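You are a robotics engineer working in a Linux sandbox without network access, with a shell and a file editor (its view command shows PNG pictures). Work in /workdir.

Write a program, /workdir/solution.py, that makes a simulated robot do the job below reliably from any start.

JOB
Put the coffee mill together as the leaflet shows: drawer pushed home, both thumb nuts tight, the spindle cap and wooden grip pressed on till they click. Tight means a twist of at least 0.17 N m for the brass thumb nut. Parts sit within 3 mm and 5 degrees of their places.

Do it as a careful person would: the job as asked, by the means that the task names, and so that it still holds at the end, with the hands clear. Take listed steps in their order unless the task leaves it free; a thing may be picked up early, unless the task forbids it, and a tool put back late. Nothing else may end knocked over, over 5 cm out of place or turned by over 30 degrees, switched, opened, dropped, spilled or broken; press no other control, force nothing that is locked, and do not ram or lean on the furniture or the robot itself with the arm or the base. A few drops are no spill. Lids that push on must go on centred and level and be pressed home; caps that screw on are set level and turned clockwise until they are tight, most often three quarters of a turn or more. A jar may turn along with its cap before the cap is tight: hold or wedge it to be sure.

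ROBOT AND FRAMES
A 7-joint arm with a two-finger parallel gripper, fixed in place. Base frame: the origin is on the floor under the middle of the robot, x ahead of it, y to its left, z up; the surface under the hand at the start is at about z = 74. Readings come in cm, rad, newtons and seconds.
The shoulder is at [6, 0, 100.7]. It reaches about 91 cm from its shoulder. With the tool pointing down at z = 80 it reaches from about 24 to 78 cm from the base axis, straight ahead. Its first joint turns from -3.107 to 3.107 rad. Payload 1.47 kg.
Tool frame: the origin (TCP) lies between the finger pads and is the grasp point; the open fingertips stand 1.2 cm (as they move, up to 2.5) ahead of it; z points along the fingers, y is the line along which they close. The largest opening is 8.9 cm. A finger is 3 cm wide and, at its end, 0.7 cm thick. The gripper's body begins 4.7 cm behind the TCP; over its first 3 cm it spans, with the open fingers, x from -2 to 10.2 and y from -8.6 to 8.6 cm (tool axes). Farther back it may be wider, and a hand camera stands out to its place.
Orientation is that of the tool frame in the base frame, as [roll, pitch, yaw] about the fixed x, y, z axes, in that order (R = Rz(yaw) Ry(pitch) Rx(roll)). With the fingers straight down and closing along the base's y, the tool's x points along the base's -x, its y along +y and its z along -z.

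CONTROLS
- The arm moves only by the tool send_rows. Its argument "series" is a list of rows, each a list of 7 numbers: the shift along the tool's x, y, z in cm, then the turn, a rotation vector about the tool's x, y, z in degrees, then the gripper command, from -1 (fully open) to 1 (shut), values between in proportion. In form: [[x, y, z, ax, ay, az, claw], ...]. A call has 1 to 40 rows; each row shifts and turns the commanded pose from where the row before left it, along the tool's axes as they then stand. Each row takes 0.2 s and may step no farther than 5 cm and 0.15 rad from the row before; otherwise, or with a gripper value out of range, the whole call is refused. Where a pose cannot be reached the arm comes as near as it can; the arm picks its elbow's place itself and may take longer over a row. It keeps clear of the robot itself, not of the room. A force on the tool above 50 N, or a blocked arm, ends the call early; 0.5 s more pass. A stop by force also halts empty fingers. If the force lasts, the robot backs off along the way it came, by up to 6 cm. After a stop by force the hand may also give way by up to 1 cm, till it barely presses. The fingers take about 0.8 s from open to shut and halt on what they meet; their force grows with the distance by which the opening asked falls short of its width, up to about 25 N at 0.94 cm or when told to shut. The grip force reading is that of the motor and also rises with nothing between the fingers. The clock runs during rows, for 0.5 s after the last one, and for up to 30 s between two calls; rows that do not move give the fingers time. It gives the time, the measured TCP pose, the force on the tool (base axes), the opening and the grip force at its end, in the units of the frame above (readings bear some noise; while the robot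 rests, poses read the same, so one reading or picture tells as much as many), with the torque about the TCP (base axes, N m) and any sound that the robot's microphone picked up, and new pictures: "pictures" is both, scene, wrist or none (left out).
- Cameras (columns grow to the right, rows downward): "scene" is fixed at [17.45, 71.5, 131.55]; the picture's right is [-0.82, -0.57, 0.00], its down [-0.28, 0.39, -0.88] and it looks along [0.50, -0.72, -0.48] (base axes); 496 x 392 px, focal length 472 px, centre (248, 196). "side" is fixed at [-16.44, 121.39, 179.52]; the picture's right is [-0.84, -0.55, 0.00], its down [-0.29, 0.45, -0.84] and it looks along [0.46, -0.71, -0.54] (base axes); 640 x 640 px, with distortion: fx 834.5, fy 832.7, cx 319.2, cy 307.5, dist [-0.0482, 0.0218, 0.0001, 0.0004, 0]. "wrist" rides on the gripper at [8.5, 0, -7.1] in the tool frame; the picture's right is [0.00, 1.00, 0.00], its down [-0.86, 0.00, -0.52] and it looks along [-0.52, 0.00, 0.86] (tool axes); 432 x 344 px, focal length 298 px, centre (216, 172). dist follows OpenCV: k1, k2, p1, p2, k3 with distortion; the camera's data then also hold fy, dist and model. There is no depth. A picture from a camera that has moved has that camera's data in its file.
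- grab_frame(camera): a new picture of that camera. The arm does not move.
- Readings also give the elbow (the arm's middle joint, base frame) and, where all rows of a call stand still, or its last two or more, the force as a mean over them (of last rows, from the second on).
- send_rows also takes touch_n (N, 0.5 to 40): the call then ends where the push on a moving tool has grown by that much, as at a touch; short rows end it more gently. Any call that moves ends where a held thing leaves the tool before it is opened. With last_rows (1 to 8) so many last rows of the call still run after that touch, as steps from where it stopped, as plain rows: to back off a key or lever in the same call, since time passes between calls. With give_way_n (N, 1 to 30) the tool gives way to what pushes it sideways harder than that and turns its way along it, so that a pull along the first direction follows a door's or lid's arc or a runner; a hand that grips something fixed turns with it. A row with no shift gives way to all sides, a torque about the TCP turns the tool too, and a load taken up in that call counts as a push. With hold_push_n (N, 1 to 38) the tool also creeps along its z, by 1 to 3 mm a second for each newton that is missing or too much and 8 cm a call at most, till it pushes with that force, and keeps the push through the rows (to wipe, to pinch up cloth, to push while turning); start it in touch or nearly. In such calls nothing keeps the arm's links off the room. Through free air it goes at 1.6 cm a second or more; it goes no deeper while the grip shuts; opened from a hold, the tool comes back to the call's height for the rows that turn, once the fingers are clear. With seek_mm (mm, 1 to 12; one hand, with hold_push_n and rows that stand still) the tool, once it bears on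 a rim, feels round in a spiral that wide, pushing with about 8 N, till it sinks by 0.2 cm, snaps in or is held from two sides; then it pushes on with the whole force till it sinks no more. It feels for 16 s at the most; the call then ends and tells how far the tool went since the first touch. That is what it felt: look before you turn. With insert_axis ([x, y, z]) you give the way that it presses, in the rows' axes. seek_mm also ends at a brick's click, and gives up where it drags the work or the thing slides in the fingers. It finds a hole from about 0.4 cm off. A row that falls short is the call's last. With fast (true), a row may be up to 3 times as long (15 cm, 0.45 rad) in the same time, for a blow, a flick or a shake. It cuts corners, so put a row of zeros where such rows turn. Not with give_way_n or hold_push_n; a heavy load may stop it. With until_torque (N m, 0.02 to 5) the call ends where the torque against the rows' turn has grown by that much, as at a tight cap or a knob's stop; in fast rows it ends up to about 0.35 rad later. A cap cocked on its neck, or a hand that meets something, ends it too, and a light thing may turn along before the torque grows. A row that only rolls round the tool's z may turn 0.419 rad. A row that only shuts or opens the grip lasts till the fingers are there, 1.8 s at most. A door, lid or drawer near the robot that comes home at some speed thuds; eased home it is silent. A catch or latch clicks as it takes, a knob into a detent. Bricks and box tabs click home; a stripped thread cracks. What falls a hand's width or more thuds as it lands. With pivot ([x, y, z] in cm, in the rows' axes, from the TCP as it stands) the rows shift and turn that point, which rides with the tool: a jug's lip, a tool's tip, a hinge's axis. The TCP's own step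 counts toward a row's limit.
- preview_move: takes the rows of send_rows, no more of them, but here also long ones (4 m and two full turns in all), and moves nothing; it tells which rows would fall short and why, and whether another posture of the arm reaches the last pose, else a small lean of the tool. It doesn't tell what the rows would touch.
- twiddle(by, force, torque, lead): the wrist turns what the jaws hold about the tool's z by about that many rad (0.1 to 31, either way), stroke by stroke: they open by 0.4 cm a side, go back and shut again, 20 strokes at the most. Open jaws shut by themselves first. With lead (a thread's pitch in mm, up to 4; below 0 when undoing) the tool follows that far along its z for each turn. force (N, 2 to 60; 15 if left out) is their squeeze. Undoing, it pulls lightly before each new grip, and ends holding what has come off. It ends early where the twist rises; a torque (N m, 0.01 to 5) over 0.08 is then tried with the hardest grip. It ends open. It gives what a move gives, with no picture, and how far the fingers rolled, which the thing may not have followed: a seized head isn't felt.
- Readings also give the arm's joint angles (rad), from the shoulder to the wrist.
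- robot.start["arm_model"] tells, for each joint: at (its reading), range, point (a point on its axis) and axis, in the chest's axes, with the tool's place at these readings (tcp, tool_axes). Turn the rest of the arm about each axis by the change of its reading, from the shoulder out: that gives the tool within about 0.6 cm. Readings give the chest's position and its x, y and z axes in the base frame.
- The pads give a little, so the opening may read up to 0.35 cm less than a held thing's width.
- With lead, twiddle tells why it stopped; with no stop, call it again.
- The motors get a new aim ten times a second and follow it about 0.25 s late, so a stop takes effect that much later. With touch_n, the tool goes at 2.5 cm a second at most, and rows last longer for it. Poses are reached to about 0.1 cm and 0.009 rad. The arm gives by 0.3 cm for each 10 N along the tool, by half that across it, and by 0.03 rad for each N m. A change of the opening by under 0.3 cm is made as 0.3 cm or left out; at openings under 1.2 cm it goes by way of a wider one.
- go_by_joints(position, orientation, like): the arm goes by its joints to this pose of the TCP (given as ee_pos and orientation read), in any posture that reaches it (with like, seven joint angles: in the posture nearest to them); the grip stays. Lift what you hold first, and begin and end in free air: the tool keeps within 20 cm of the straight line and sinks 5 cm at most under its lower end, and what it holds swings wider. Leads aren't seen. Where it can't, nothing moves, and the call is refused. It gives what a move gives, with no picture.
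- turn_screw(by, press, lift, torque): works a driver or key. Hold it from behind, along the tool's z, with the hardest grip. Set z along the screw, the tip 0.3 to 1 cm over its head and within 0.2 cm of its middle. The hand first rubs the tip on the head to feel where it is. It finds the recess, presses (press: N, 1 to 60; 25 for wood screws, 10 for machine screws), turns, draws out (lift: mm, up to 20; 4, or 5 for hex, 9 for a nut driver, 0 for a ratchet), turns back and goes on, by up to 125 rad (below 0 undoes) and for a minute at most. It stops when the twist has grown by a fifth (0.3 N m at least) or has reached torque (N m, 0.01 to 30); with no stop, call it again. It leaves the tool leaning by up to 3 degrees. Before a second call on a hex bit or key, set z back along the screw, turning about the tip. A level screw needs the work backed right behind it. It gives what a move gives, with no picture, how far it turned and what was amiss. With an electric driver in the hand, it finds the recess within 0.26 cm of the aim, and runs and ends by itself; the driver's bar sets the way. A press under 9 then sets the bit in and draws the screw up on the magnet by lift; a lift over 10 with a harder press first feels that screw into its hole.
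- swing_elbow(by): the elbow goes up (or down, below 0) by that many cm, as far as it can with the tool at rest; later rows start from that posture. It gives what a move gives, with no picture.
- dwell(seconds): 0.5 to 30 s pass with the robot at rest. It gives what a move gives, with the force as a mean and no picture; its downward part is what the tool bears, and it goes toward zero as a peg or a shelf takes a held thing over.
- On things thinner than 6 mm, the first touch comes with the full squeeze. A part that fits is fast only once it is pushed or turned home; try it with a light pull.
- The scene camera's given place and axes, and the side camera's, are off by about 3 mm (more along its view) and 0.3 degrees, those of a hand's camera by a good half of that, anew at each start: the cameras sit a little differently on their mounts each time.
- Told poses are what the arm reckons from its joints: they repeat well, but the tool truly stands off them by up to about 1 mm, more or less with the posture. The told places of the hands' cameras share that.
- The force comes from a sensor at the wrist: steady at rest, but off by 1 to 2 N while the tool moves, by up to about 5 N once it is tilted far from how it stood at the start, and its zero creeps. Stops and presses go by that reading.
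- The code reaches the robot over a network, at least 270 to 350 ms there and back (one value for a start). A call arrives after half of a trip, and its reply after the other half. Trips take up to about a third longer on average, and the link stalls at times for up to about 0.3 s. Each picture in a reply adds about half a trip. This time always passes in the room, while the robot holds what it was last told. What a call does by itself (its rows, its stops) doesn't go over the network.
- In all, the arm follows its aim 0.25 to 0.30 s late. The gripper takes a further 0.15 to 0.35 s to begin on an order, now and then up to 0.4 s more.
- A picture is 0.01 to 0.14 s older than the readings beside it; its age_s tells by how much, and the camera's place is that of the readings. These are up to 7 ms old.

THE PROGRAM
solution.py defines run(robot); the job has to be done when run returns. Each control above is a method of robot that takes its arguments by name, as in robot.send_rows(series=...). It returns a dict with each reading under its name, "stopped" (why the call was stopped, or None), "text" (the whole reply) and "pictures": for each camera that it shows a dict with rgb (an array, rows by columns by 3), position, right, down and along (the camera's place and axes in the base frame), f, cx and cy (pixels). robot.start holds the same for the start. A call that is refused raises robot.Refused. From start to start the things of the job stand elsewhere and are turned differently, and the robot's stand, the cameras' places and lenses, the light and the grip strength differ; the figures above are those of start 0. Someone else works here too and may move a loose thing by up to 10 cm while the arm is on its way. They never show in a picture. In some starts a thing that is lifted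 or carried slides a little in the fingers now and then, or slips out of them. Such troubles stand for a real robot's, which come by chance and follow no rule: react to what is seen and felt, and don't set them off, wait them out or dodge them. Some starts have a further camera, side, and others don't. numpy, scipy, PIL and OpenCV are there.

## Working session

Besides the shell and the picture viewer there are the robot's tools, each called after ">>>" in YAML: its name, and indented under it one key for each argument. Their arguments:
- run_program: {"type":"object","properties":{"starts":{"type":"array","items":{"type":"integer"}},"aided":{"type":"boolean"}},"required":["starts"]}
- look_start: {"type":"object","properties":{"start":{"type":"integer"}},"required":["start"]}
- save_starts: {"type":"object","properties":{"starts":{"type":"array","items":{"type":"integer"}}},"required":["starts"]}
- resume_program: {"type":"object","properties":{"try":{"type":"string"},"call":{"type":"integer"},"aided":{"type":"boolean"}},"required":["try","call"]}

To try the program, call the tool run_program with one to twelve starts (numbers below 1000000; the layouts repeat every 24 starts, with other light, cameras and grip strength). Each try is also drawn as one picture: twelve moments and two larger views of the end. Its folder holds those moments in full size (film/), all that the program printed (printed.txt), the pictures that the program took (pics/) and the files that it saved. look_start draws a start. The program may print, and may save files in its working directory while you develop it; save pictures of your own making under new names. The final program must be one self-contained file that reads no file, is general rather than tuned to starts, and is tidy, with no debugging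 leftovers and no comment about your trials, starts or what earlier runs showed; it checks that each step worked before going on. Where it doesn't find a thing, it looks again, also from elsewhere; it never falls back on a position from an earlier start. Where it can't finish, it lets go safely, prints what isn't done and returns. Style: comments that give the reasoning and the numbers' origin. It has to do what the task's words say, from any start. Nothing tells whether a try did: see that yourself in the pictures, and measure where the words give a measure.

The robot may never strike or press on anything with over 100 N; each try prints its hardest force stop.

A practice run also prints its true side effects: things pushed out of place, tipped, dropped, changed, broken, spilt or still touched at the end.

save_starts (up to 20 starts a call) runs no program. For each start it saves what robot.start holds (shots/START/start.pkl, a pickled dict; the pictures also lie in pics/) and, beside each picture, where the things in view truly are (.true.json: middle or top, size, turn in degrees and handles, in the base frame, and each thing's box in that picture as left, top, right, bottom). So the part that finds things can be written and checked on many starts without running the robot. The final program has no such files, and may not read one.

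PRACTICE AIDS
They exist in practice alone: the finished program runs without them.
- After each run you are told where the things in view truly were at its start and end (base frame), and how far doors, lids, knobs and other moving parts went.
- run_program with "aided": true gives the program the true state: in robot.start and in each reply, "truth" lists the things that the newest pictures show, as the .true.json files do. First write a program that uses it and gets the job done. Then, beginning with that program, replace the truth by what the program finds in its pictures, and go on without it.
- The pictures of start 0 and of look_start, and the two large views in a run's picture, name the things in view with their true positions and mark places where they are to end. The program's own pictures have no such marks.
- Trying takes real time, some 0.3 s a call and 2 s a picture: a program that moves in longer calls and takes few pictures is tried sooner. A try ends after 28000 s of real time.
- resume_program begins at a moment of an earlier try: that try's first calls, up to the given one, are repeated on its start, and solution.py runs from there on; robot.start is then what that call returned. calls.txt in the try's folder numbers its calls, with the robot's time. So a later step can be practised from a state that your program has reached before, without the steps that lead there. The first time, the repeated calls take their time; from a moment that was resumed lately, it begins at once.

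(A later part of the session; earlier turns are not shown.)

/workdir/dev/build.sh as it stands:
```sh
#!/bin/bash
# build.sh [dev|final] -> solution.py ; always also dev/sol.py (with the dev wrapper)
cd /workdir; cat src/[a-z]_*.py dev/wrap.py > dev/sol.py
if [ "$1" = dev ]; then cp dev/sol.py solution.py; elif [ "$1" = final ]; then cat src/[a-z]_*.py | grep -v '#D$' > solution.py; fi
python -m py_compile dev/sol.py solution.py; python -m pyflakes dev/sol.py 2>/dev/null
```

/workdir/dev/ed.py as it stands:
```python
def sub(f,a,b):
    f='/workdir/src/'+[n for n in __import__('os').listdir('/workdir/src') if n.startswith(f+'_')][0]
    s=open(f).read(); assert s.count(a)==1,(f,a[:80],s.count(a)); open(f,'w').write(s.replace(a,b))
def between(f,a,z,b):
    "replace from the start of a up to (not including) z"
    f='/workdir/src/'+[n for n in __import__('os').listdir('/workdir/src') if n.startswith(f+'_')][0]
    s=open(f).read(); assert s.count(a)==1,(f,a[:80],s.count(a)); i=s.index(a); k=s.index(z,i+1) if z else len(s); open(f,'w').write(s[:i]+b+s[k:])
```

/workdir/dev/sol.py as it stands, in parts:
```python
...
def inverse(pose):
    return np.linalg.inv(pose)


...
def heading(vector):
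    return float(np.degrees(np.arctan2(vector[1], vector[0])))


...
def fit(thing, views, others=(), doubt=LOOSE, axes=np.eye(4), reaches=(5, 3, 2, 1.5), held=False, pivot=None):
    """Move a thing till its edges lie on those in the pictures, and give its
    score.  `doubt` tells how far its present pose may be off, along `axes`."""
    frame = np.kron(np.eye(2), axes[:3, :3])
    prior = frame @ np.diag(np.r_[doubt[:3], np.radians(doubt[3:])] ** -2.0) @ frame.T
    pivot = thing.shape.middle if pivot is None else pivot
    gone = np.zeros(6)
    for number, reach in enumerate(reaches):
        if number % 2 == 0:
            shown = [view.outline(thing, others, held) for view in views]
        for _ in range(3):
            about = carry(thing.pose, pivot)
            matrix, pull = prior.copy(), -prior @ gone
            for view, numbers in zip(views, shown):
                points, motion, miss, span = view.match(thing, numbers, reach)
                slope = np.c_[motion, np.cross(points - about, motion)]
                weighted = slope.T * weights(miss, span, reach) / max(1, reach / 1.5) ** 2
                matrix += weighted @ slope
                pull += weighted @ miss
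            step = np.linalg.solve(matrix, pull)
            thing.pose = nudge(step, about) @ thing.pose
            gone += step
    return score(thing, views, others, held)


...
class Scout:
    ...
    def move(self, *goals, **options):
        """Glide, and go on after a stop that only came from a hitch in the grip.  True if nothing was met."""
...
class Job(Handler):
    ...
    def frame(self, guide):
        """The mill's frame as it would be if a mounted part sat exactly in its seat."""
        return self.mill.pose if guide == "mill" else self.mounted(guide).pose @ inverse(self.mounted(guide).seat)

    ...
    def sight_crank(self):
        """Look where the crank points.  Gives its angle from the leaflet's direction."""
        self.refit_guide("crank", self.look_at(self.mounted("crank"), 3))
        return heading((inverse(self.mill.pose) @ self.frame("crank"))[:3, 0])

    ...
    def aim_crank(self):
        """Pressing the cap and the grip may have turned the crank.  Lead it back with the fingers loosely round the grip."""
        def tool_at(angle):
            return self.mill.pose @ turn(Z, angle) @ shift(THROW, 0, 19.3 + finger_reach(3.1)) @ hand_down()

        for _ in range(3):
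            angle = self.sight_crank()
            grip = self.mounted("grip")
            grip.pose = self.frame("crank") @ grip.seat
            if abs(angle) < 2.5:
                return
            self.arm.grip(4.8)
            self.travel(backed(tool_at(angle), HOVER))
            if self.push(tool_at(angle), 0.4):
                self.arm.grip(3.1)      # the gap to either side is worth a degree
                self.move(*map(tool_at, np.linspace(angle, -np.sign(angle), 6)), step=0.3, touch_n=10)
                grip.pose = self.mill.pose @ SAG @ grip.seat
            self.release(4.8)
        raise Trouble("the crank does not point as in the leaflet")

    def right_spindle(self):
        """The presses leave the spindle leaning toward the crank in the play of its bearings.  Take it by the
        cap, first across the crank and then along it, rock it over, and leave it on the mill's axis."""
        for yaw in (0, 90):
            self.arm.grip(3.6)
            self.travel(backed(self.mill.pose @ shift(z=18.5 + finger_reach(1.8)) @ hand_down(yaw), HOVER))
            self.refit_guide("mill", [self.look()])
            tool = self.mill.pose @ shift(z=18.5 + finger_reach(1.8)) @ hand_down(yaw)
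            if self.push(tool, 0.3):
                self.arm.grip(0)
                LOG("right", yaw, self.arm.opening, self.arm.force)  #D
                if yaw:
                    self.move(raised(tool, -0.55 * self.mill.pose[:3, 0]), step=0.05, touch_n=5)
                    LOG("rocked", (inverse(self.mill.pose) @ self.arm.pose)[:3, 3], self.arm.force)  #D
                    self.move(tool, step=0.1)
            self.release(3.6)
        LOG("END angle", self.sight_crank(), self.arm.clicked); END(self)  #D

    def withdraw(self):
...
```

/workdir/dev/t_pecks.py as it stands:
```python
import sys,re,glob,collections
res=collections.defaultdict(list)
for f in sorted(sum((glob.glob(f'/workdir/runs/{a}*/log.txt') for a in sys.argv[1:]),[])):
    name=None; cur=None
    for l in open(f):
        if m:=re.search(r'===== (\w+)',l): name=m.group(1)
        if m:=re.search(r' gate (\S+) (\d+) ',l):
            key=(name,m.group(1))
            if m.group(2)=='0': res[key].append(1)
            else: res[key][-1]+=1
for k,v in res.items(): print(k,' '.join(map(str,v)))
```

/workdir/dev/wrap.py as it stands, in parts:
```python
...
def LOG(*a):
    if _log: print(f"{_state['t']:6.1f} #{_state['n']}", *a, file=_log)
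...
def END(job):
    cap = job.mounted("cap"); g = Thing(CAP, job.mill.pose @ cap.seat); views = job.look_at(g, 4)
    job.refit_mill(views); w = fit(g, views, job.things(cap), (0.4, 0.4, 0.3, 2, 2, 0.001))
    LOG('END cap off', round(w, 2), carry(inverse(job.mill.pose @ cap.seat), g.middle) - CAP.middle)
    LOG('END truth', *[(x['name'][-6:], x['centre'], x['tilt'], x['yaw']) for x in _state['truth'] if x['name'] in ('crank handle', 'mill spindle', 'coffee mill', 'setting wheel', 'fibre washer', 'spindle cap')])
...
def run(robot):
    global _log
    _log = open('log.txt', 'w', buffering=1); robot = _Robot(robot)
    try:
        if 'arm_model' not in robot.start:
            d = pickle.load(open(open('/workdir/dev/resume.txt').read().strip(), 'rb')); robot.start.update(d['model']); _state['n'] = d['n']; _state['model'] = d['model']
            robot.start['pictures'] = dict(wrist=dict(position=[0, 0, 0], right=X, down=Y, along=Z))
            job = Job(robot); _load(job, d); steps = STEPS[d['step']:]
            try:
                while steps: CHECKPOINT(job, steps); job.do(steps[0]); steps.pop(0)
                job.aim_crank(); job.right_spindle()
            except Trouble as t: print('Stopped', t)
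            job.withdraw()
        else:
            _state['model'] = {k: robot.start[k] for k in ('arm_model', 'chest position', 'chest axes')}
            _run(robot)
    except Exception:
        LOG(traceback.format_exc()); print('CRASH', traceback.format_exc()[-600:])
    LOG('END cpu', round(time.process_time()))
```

View /workdir/tmp/a.png

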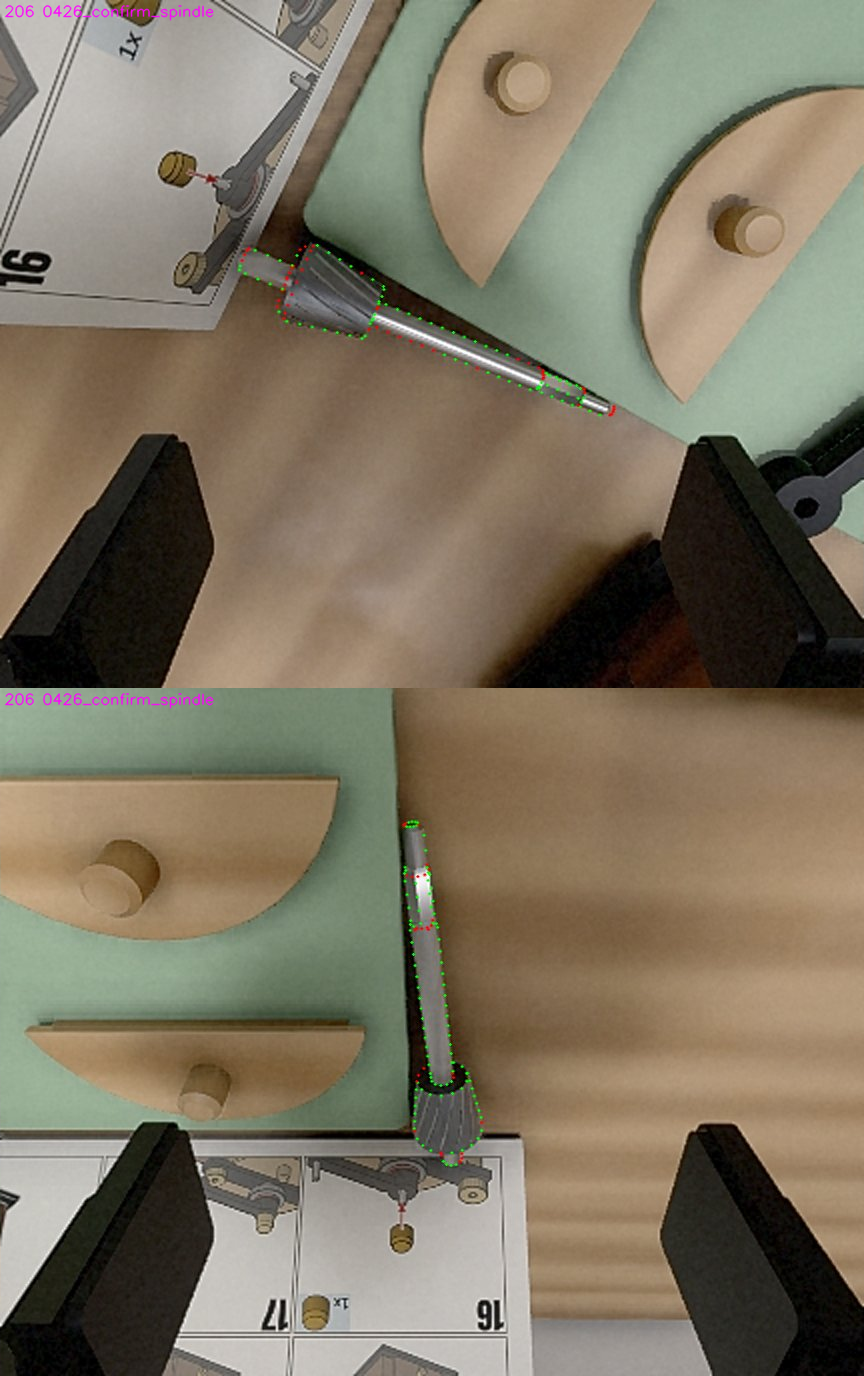

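```bash
cd /workdir; grep -n "THROW" src/c_shapes.py | head -3; for d in runs/039_*; do echo $d; grep -h "BEFORE" -B14 $d/log.txt | grep "guide crank" | tail -2 | cut -c1-150; grep -h "END angle\|END cap\|END truth" $d/log.txt | cut -c1-420; done 2>/dev/null | head -90; python dev/t_pecks.py 039 | tail -30
```

```text
224:THROW = 8.5                     # from the crank's hub to its pin
225:CRANK_END = Shape(Solid([(0, 0), (0.8, 0), (0.8, 1.3), (0.32, 1.3), (0.32, 3.05), (0.2, 3.2), (0, 3.2)], at=shift(THROW)))
226:CRANK = Shape(Solid(tube(0.38, 1.2, 1.36)), Solid(box(1.0, THROW - 0.5, -0.57, 0.57), (0.55, 1.2)), *CRANK_END.solids)
runs/039_start192
1697.1 #915 guide crank [0.58] [ 0.1  -0.22 19.09] [ 0.23  3.6  -6.15]
1729.0 #932 guide crank [0.46] [ 0.13 -0.08 19.09] [-0.04  2.78  1.01]
1742.9 #940 END cap off 0.68 [ 0.08 -0.08 -0.03]
1742.9 #940 END truth ('e mill', [55.8, -11.0, 81.9], 0, -90.0) ('pindle', [56.0, -11.0, 86.7], 1, -89.0) (' wheel', [56.0, -11.0, 89.7], 0, -114.0) ('washer', [56.0, -11.0, 90.3], 0, -79.0) ('handle', [56.0, -15.2, 91.9], 4, -89.0)
1790.0 #966 END angle 0.9109723214898006 True
1804.1 #974 END cap off 0.66 [-0.06  0.01 -0.09]
1804.1 #974 END truth ('e mill', [55.8, -11.0, 81.9], 0, -90.0) ('pindle', [56.0, -11.0, 86.7], 0, -89.0) (' wheel', [56.0, -10.9, 89.7], 0, -114.0) ('washer', [56.0, -10.9, 90.3], 0, -79.0) ('handle', [56.0, -15.0, 92.0], 3, -89.0)
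runs/039_start193
1912.9 #1020 guide crank [0.32] [ 0.39 -0.11 19.08] [ 0.01  4.77 -0.32]
1927.2 #1026 guide crank [0.6] [ 0.31 -0.12 19.08] [ 0.06  4.03 -1.62]
1940.3 #1034 END cap off 0.71 [ 0.22 -0.13 -0.01]
1940.3 #1034 END truth ('e mill', [55.9, -1.2, 81.9], 0, -86.0) ('pindle', [56.0, -1.3, 86.7], 1, -87.0) (' wheel', [56.0, -1.4, 89.7], 0, -101.0) ('washer', [56.0, -1.4, 90.3], 1, -56.0) ('handle', [56.1, -5.5, 91.9], 5, -87.0)
1993.3 #1059 END angle -1.3537677843866052 True
2005.9 #1067 END cap off 0.69 [-0.02  0.   -0.02]
2005.9 #1067 END truth ('e mill', [55.9, -1.2, 81.9], 0, -86.0) ('pindle', [56.1, -1.2, 86.6], 0, -88.0) (' wheel', [56.1, -1.2, 89.7], 0, -100.0) ('washer', [56.1, -1.2, 90.3], 1, -55.0) ('handle', [56.2, -5.3, 91.9], 4, -88.0)
runs/039_start194
1742.9 #932 guide crank [0.58] [ 0.17 -0.03 19.08] [ 0.09  4.22 -2.81]
1772.0 #947 guide crank [0.53] [ 0.16 -0.03 19.08] [-0.    3.92  0.11]
1786.7 #955 END cap off 0.7 [ 0.06 -0.   -0.05]
1786.7 #955 END truth ('e mill', [55.9, -6.1, 81.9], 0, -90.0) ('pindle', [56.1, -6.1, 86.7], 0, -90.0) (' wheel', [56.1, -6.0, 89.7], 0, -101.0) ('washer', [56.1, -6.1, 90.3], 0, -68.0) ('handle', [56.1, -10.2, 91.9], 4, -90.0)
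1836.7 #980 END angle 0.43826091542427714 True
1851.7 #988 END cap off 0.7 [ 0.05  0.03 -0.06]
1851.7 #988 END truth ('e mill', [55.9, -6.1, 81.9], 0, -90.0) ('pindle', [56.2, -6.1, 86.6], 0, -90.0) (' wheel', [56.2, -6.0, 89.7], 0, -102.0) ('washer', [56.1, -6.0, 90.3], 0, -69.0) ('handle', [56.2, -10.2, 91.9], 4, -90.0)
runs/039_start195
1905.0 #1004 guide crank [0.61] [ 0.09 -0.15 19.09] [ 0.09  3.64 -2.73]
1937.5 #1021 guide crank [0.46] [ 0.11 -0.13 19.08] [-0.03  3.94  0.75]
1950.8 #1029 END cap off 0.7 [ 0.02 -0.13 -0.05]
1950.8 #1029 END truth ('e mill', [55.7, -6.2, 81.9], 0, -89.0) ('pindle', [55.8, -6.2, 86.7], 1, -148.0) (' wheel', [55.8, -6.2, 89.7], 0, -119.0) ('washer', [55.8, -6.2, 90.3], 0, -81.0) ('handle', [55.9, -10.4, 91.9], 4, -88.0)
2004.1 #1054 END angle -0.32568350209755004 True
2021.7 #1062 END cap off 0.69 [-0.06 -0.01 -0.04]
2021.7 #1062 END truth ('e mill', [55.7, -6.2, 81.9], 0, -89.0) ('pindle', [55.9, -6.2, 86.6], 0, -149.0) (' wheel', [55.9, -6.1, 89.7], 0, -121.0) ('washer', [55.9, -6.1, 90.3], 1, -82.0) ('handle', [56.0, -10.3, 91.9], 4, -89.0)
runs/039_start198
1717.8 #925 guide crank [0.62] [ 0.19 -0.06 19.08] [ 0.2   3.85 -5.47]
1748.0 #940 guide crank [0.51] [ 0.22 -0.1  19.08] [-0.02  4.65  0.58]
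1759.8 #948 END cap off 0.7 [ 0.15 -0.06 -0.03]
1759.8 #948 END truth ('e mill', [55.7, -16.2, 81.9], 0, -88.0) ('pindle', [55.9, -16.3, 86.7], 1, -88.0) (' wheel', [55.9, -16.3, 89.7], 0, -111.0) ('washer', [55.9, -16.3, 90.3], 0, -64.0) ('handle', [56.0, -20.4, 91.9], 4, -88.0)
1808.4 #975 END angle 0.411747750845612 True
1824.6 #985 END cap off 0.71 [-0.01  0.07 -0.04]
1824.6 #985 END truth ('e mill', [55.7, -16.2, 81.9], 0, -88.0) ('pindle', [56.0, -16.2, 86.7], 0, -88.0) (' wheel', [56.0, -16.1, 89.7], 0, -111.0) ('washer', [56.0, -16.1, 90.3], 0, -64.0) ('handle', [56.1, -20.3, 91.9], 4, -88.0)
runs/039_start201
1850.6 #1022 guide crank [0.59] [ 0.21 -0.15 19.08] [ 0.09  4.09 -2.7 ]
1883.5 #1040 guide crank [0.47] [ 0.24 -0.1  19.08] [-0.04  3.98  1.08]
1899.6 #1049 END cap off 0.64 [ 0.17 -0.11 -0.01]
1899.6 #1049 END truth ('e mill', [55.6, -11.8, 81.9], 0, -95.0) ('pindle', [55.8, -11.9, 86.7], 1, -94.0) (' wheel', [55.8, -11.9, 89.7], 0, -105.0) ('washer', [55.8, -11.9, 90.3], 0, -88.0) ('handle', [55.5, -16.1, 91.9], 5, -94.0)
1947.7 #1075 END angle 1.1216494011255251 True
1964.3 #1083 END cap off 0.66 [ 0.    0.04 -0.  ]
1964.3 #1083 END truth ('e mill', [55.6, -11.8, 81.9], 0, -95.0) ('pindle', [55.8, -11.8, 86.7], 0, -94.0) (' wheel', [55.8, -11.8, 89.7], 0, -105.0) ('washer', [55.9, -11.8, 90.3], 0, -87.0) ('handle', [55.6, -15.9, 91.9], 4, -94.0)
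runs/039_start202
1594.9 #867 guide crank [0.59] [ 0.29 -0.03 19.08] [ 0.21  4.61 -7.  ]
1628.3 #885 guide crank [0.49] [ 0.26 -0.02 19.08] [ 0.    4.37 -0.01]
1646.0 #895 END cap off 0.68 [ 0.19 -0.02 -0.05]
1646.0 #895 END truth ('e mill', [55.8, -6.3, 81.9], 0, -91.0) ('pindle', [56.0, -6.4, 86.7], 1, -91.0) (' wheel', [56.0, -6.4, 89.7], 0, -104.0) ('washer', [56.0, -6.4, 90.3], 0, -86.0) ('handle', [55.9, -10.6, 91.9], 5, -91.0)
1697.2 #920 END angle 1.723317603923441 True
1710.7 #930 END cap off 0.66 [ 0.02  0.09 -0.04]
1710.7 #930 END truth ('e mill', [55.8, -6.3, 81.9], 0, -91.0) ('pindle', [56.0, -6.3, 86.7], 0, -89.0) (' wheel', [56.0, -6.3, 89.7], 0, -103.0) ('washer', [56.0, -6.3, 90.3], 1, -85.0) ('handle', [56.1, -10.5, 91.9], 4, -89.0)
runs/039_start203
runs/039_start205
1711.2 #919 guide crank [0.44] [ 0.11 -0.08 19.09] [ 0.3   3.6  -7.82]
1744.6 #937 guide crank [0.46] [ 0.3  -0.14 19.08] [-0.02  3.88  0.7 ]
1759.7 #947 END cap off 0.64 [ 0.26 -0.16 -0.04]
1759.7 #947 END truth ('e mill', [55.6, -6.0, 81.9], 0, -91.0) ('pindle', [55.7, -6.2, 86.7], 2, -90.0) (' wheel', [55.7, -6.2, 89.7], 0, -103.0) ('washer', [55.7, -6.2, 90.3], 0, -42.0) ('handle', [55.7, -10.4, 91.9], 5, -90.0)
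1809.4 #974 END angle 0.907102455970301 True
1824.6 #984 END cap off 0.67 [ 0.16  0.   -0.06]
1824.6 #984 END truth ('e mill', [55.6, -6.0, 81.9], 0, -91.0) ('pindle', [55.8, -6.1, 86.7], 1, -90.0) (' wheel', [55.8, -6.1, 89.7], 0, -106.0) ('washer', [55.8, -6.1, 90.3], 0, -44.0) ('handle', [55.8, -10.3, 91.9], 5, -90.0)
runs/039_start206
runs/039_start213
runs/039_start214
1780.4 #971 guide crank [0.57] [ 0.28 -0.16 19.08] [ 0.08  4.2  -2.3 ]
1791.5 #977 guide crank [0.57] [ 0.33 -0.21 19.08] [ 0.05  5.01 -1.78]
1803.7 #986 END cap off 0.57 [ 0.31 -0.17 -0.04]
1803.7 #986 END truth ('e mill', [55.7, -5.9, 81.9], 0, -91.0) ('pindle', [55.8, -6.0, 86.7], 2, -153.0) (' wheel', [55.8, -6.1, 89.7], 0, -116.0) ('washer', [55.8, -6.1, 90.3], 1, -71.0) ('handle', [55.5, -10.3, 91.9], 5, -94.0)
1854.7 #1013 END angle -1.7739289924751316 True
1866.8 #1022 END cap off 0.62 [ 0.09  0.03 -0.04]
1866.8 #1022 END truth ('e mill', [55.7, -5.9, 81.9], 0, -91.0) ('pindle', [55.9, -5.9, 86.7], 1, -154.0) (' wheel', [55.9, -5.9, 89.7], 0, -116.0) ('washer', [55.9, -5.9, 90.3], 1, -71.0) ('handle', [55.7, -10.1, 91.9], 4, -94.0)
('burr', '9.3') 2 1 2 1 1 1 1 2 1 1 4
('spindle', '10.4') 1 1 1 1 1 1 1 1 1 1
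('spindle', '7.6') 1 1 1 1 1 1 1 1 1 1
('spring', '19.3') 1 1 1 1 1 1 1 1 1 1
('collar', '19.3') 1 1 1 1 1 1 1 1 1 1
('pillar', '15.9') 1 1 1 1 1 1 1 1 1 1 1 1 1 1 1 1 1 1 1 2
('hopper', '19.3') 1 1 1 1 1 1 1 1 1 1
('hopper', '10.4') 1 1 2 1 1 1 1 1 1 1
('bridge', '19.3') 1 1 1 1 1 1 1 1 1 1
('bridge', '15.9') 1 1 1 1 1 1 1 2 1 1
('bush', '19.3') 1 1 1 1 1 1 1 1 1 1
('bush', '14.5') 1 1 2 1 2 2 1 2 1 1
('nut', '15.9') 1 1 1 1 1 1 1 1 1 1 1 1 1 1 1 2 1 1 1 1
('lid', '15.2') 1 1 1 1 1 1 1 1 1 1 1 1 1 1 1 1 1 1 1 1
('wheel', '19.3') 1 1 1 1 1 1 1 1 1 1
('washer', '19.3') 1 1 1 1 1 1 1 1 1 1
('crank', '19.3') 1 1 1 1 1 1 1 1 1 1
('cap', '19.3') 1 1 1 1 1 2 1 1 1 4
('grip', '19.75') 1 1 6 2 1 1 1 1 1
```

```bash
cd /workdir; export OMP_NUM_THREADS=1 OPENBLAS_NUM_THREADS=1; cat > tmp/e3.py <<'E'
import sys; sys.path.insert(0,'/workdir/dev')
from ed import *
sub('j','''        for _ in range(3):
            angle = self.sight_crank()''','''        for allowed in (1.3, 1.5, 2, 4):    # at the grip, 2 degrees make 0.3 cm
            angle = self.sight_crank()''')
sub('j','if abs(angle) < 2.5:','if abs(angle) < allowed:')
sub('j','''# the gap to either side is worth a degree
                self.move(*map(tool_at, np.linspace(angle, -np.sign(angle), 6))''','''# the gap to either side is worth half a degree
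                self.move(*map(tool_at, np.linspace(angle, -0.5 * np.sign(angle), 6))''')
sub('j','''        LOG("END angle", self.sight_crank(), self.arm.clicked); END(self)  #D
''','')
sub('j','''        job.aim_crank()
        LOG("BEFORE"); END(job)  #D
        job.right_spindle()
''','''        job.right_spindle()
        job.aim_crank()
        LOG("END angle", heading((inverse(job.mill.pose) @ job.frame("crank"))[:3, 0]), job.arm.clicked); END(job)  #D
''')
E
python tmp/e3.py; sed -i 's/job.aim_crank(); job.right_spindle()/job.right_spindle(); job.aim_crank()/' dev/wrap.py; bash dev/build.sh dev
```

```text
(no output)
```

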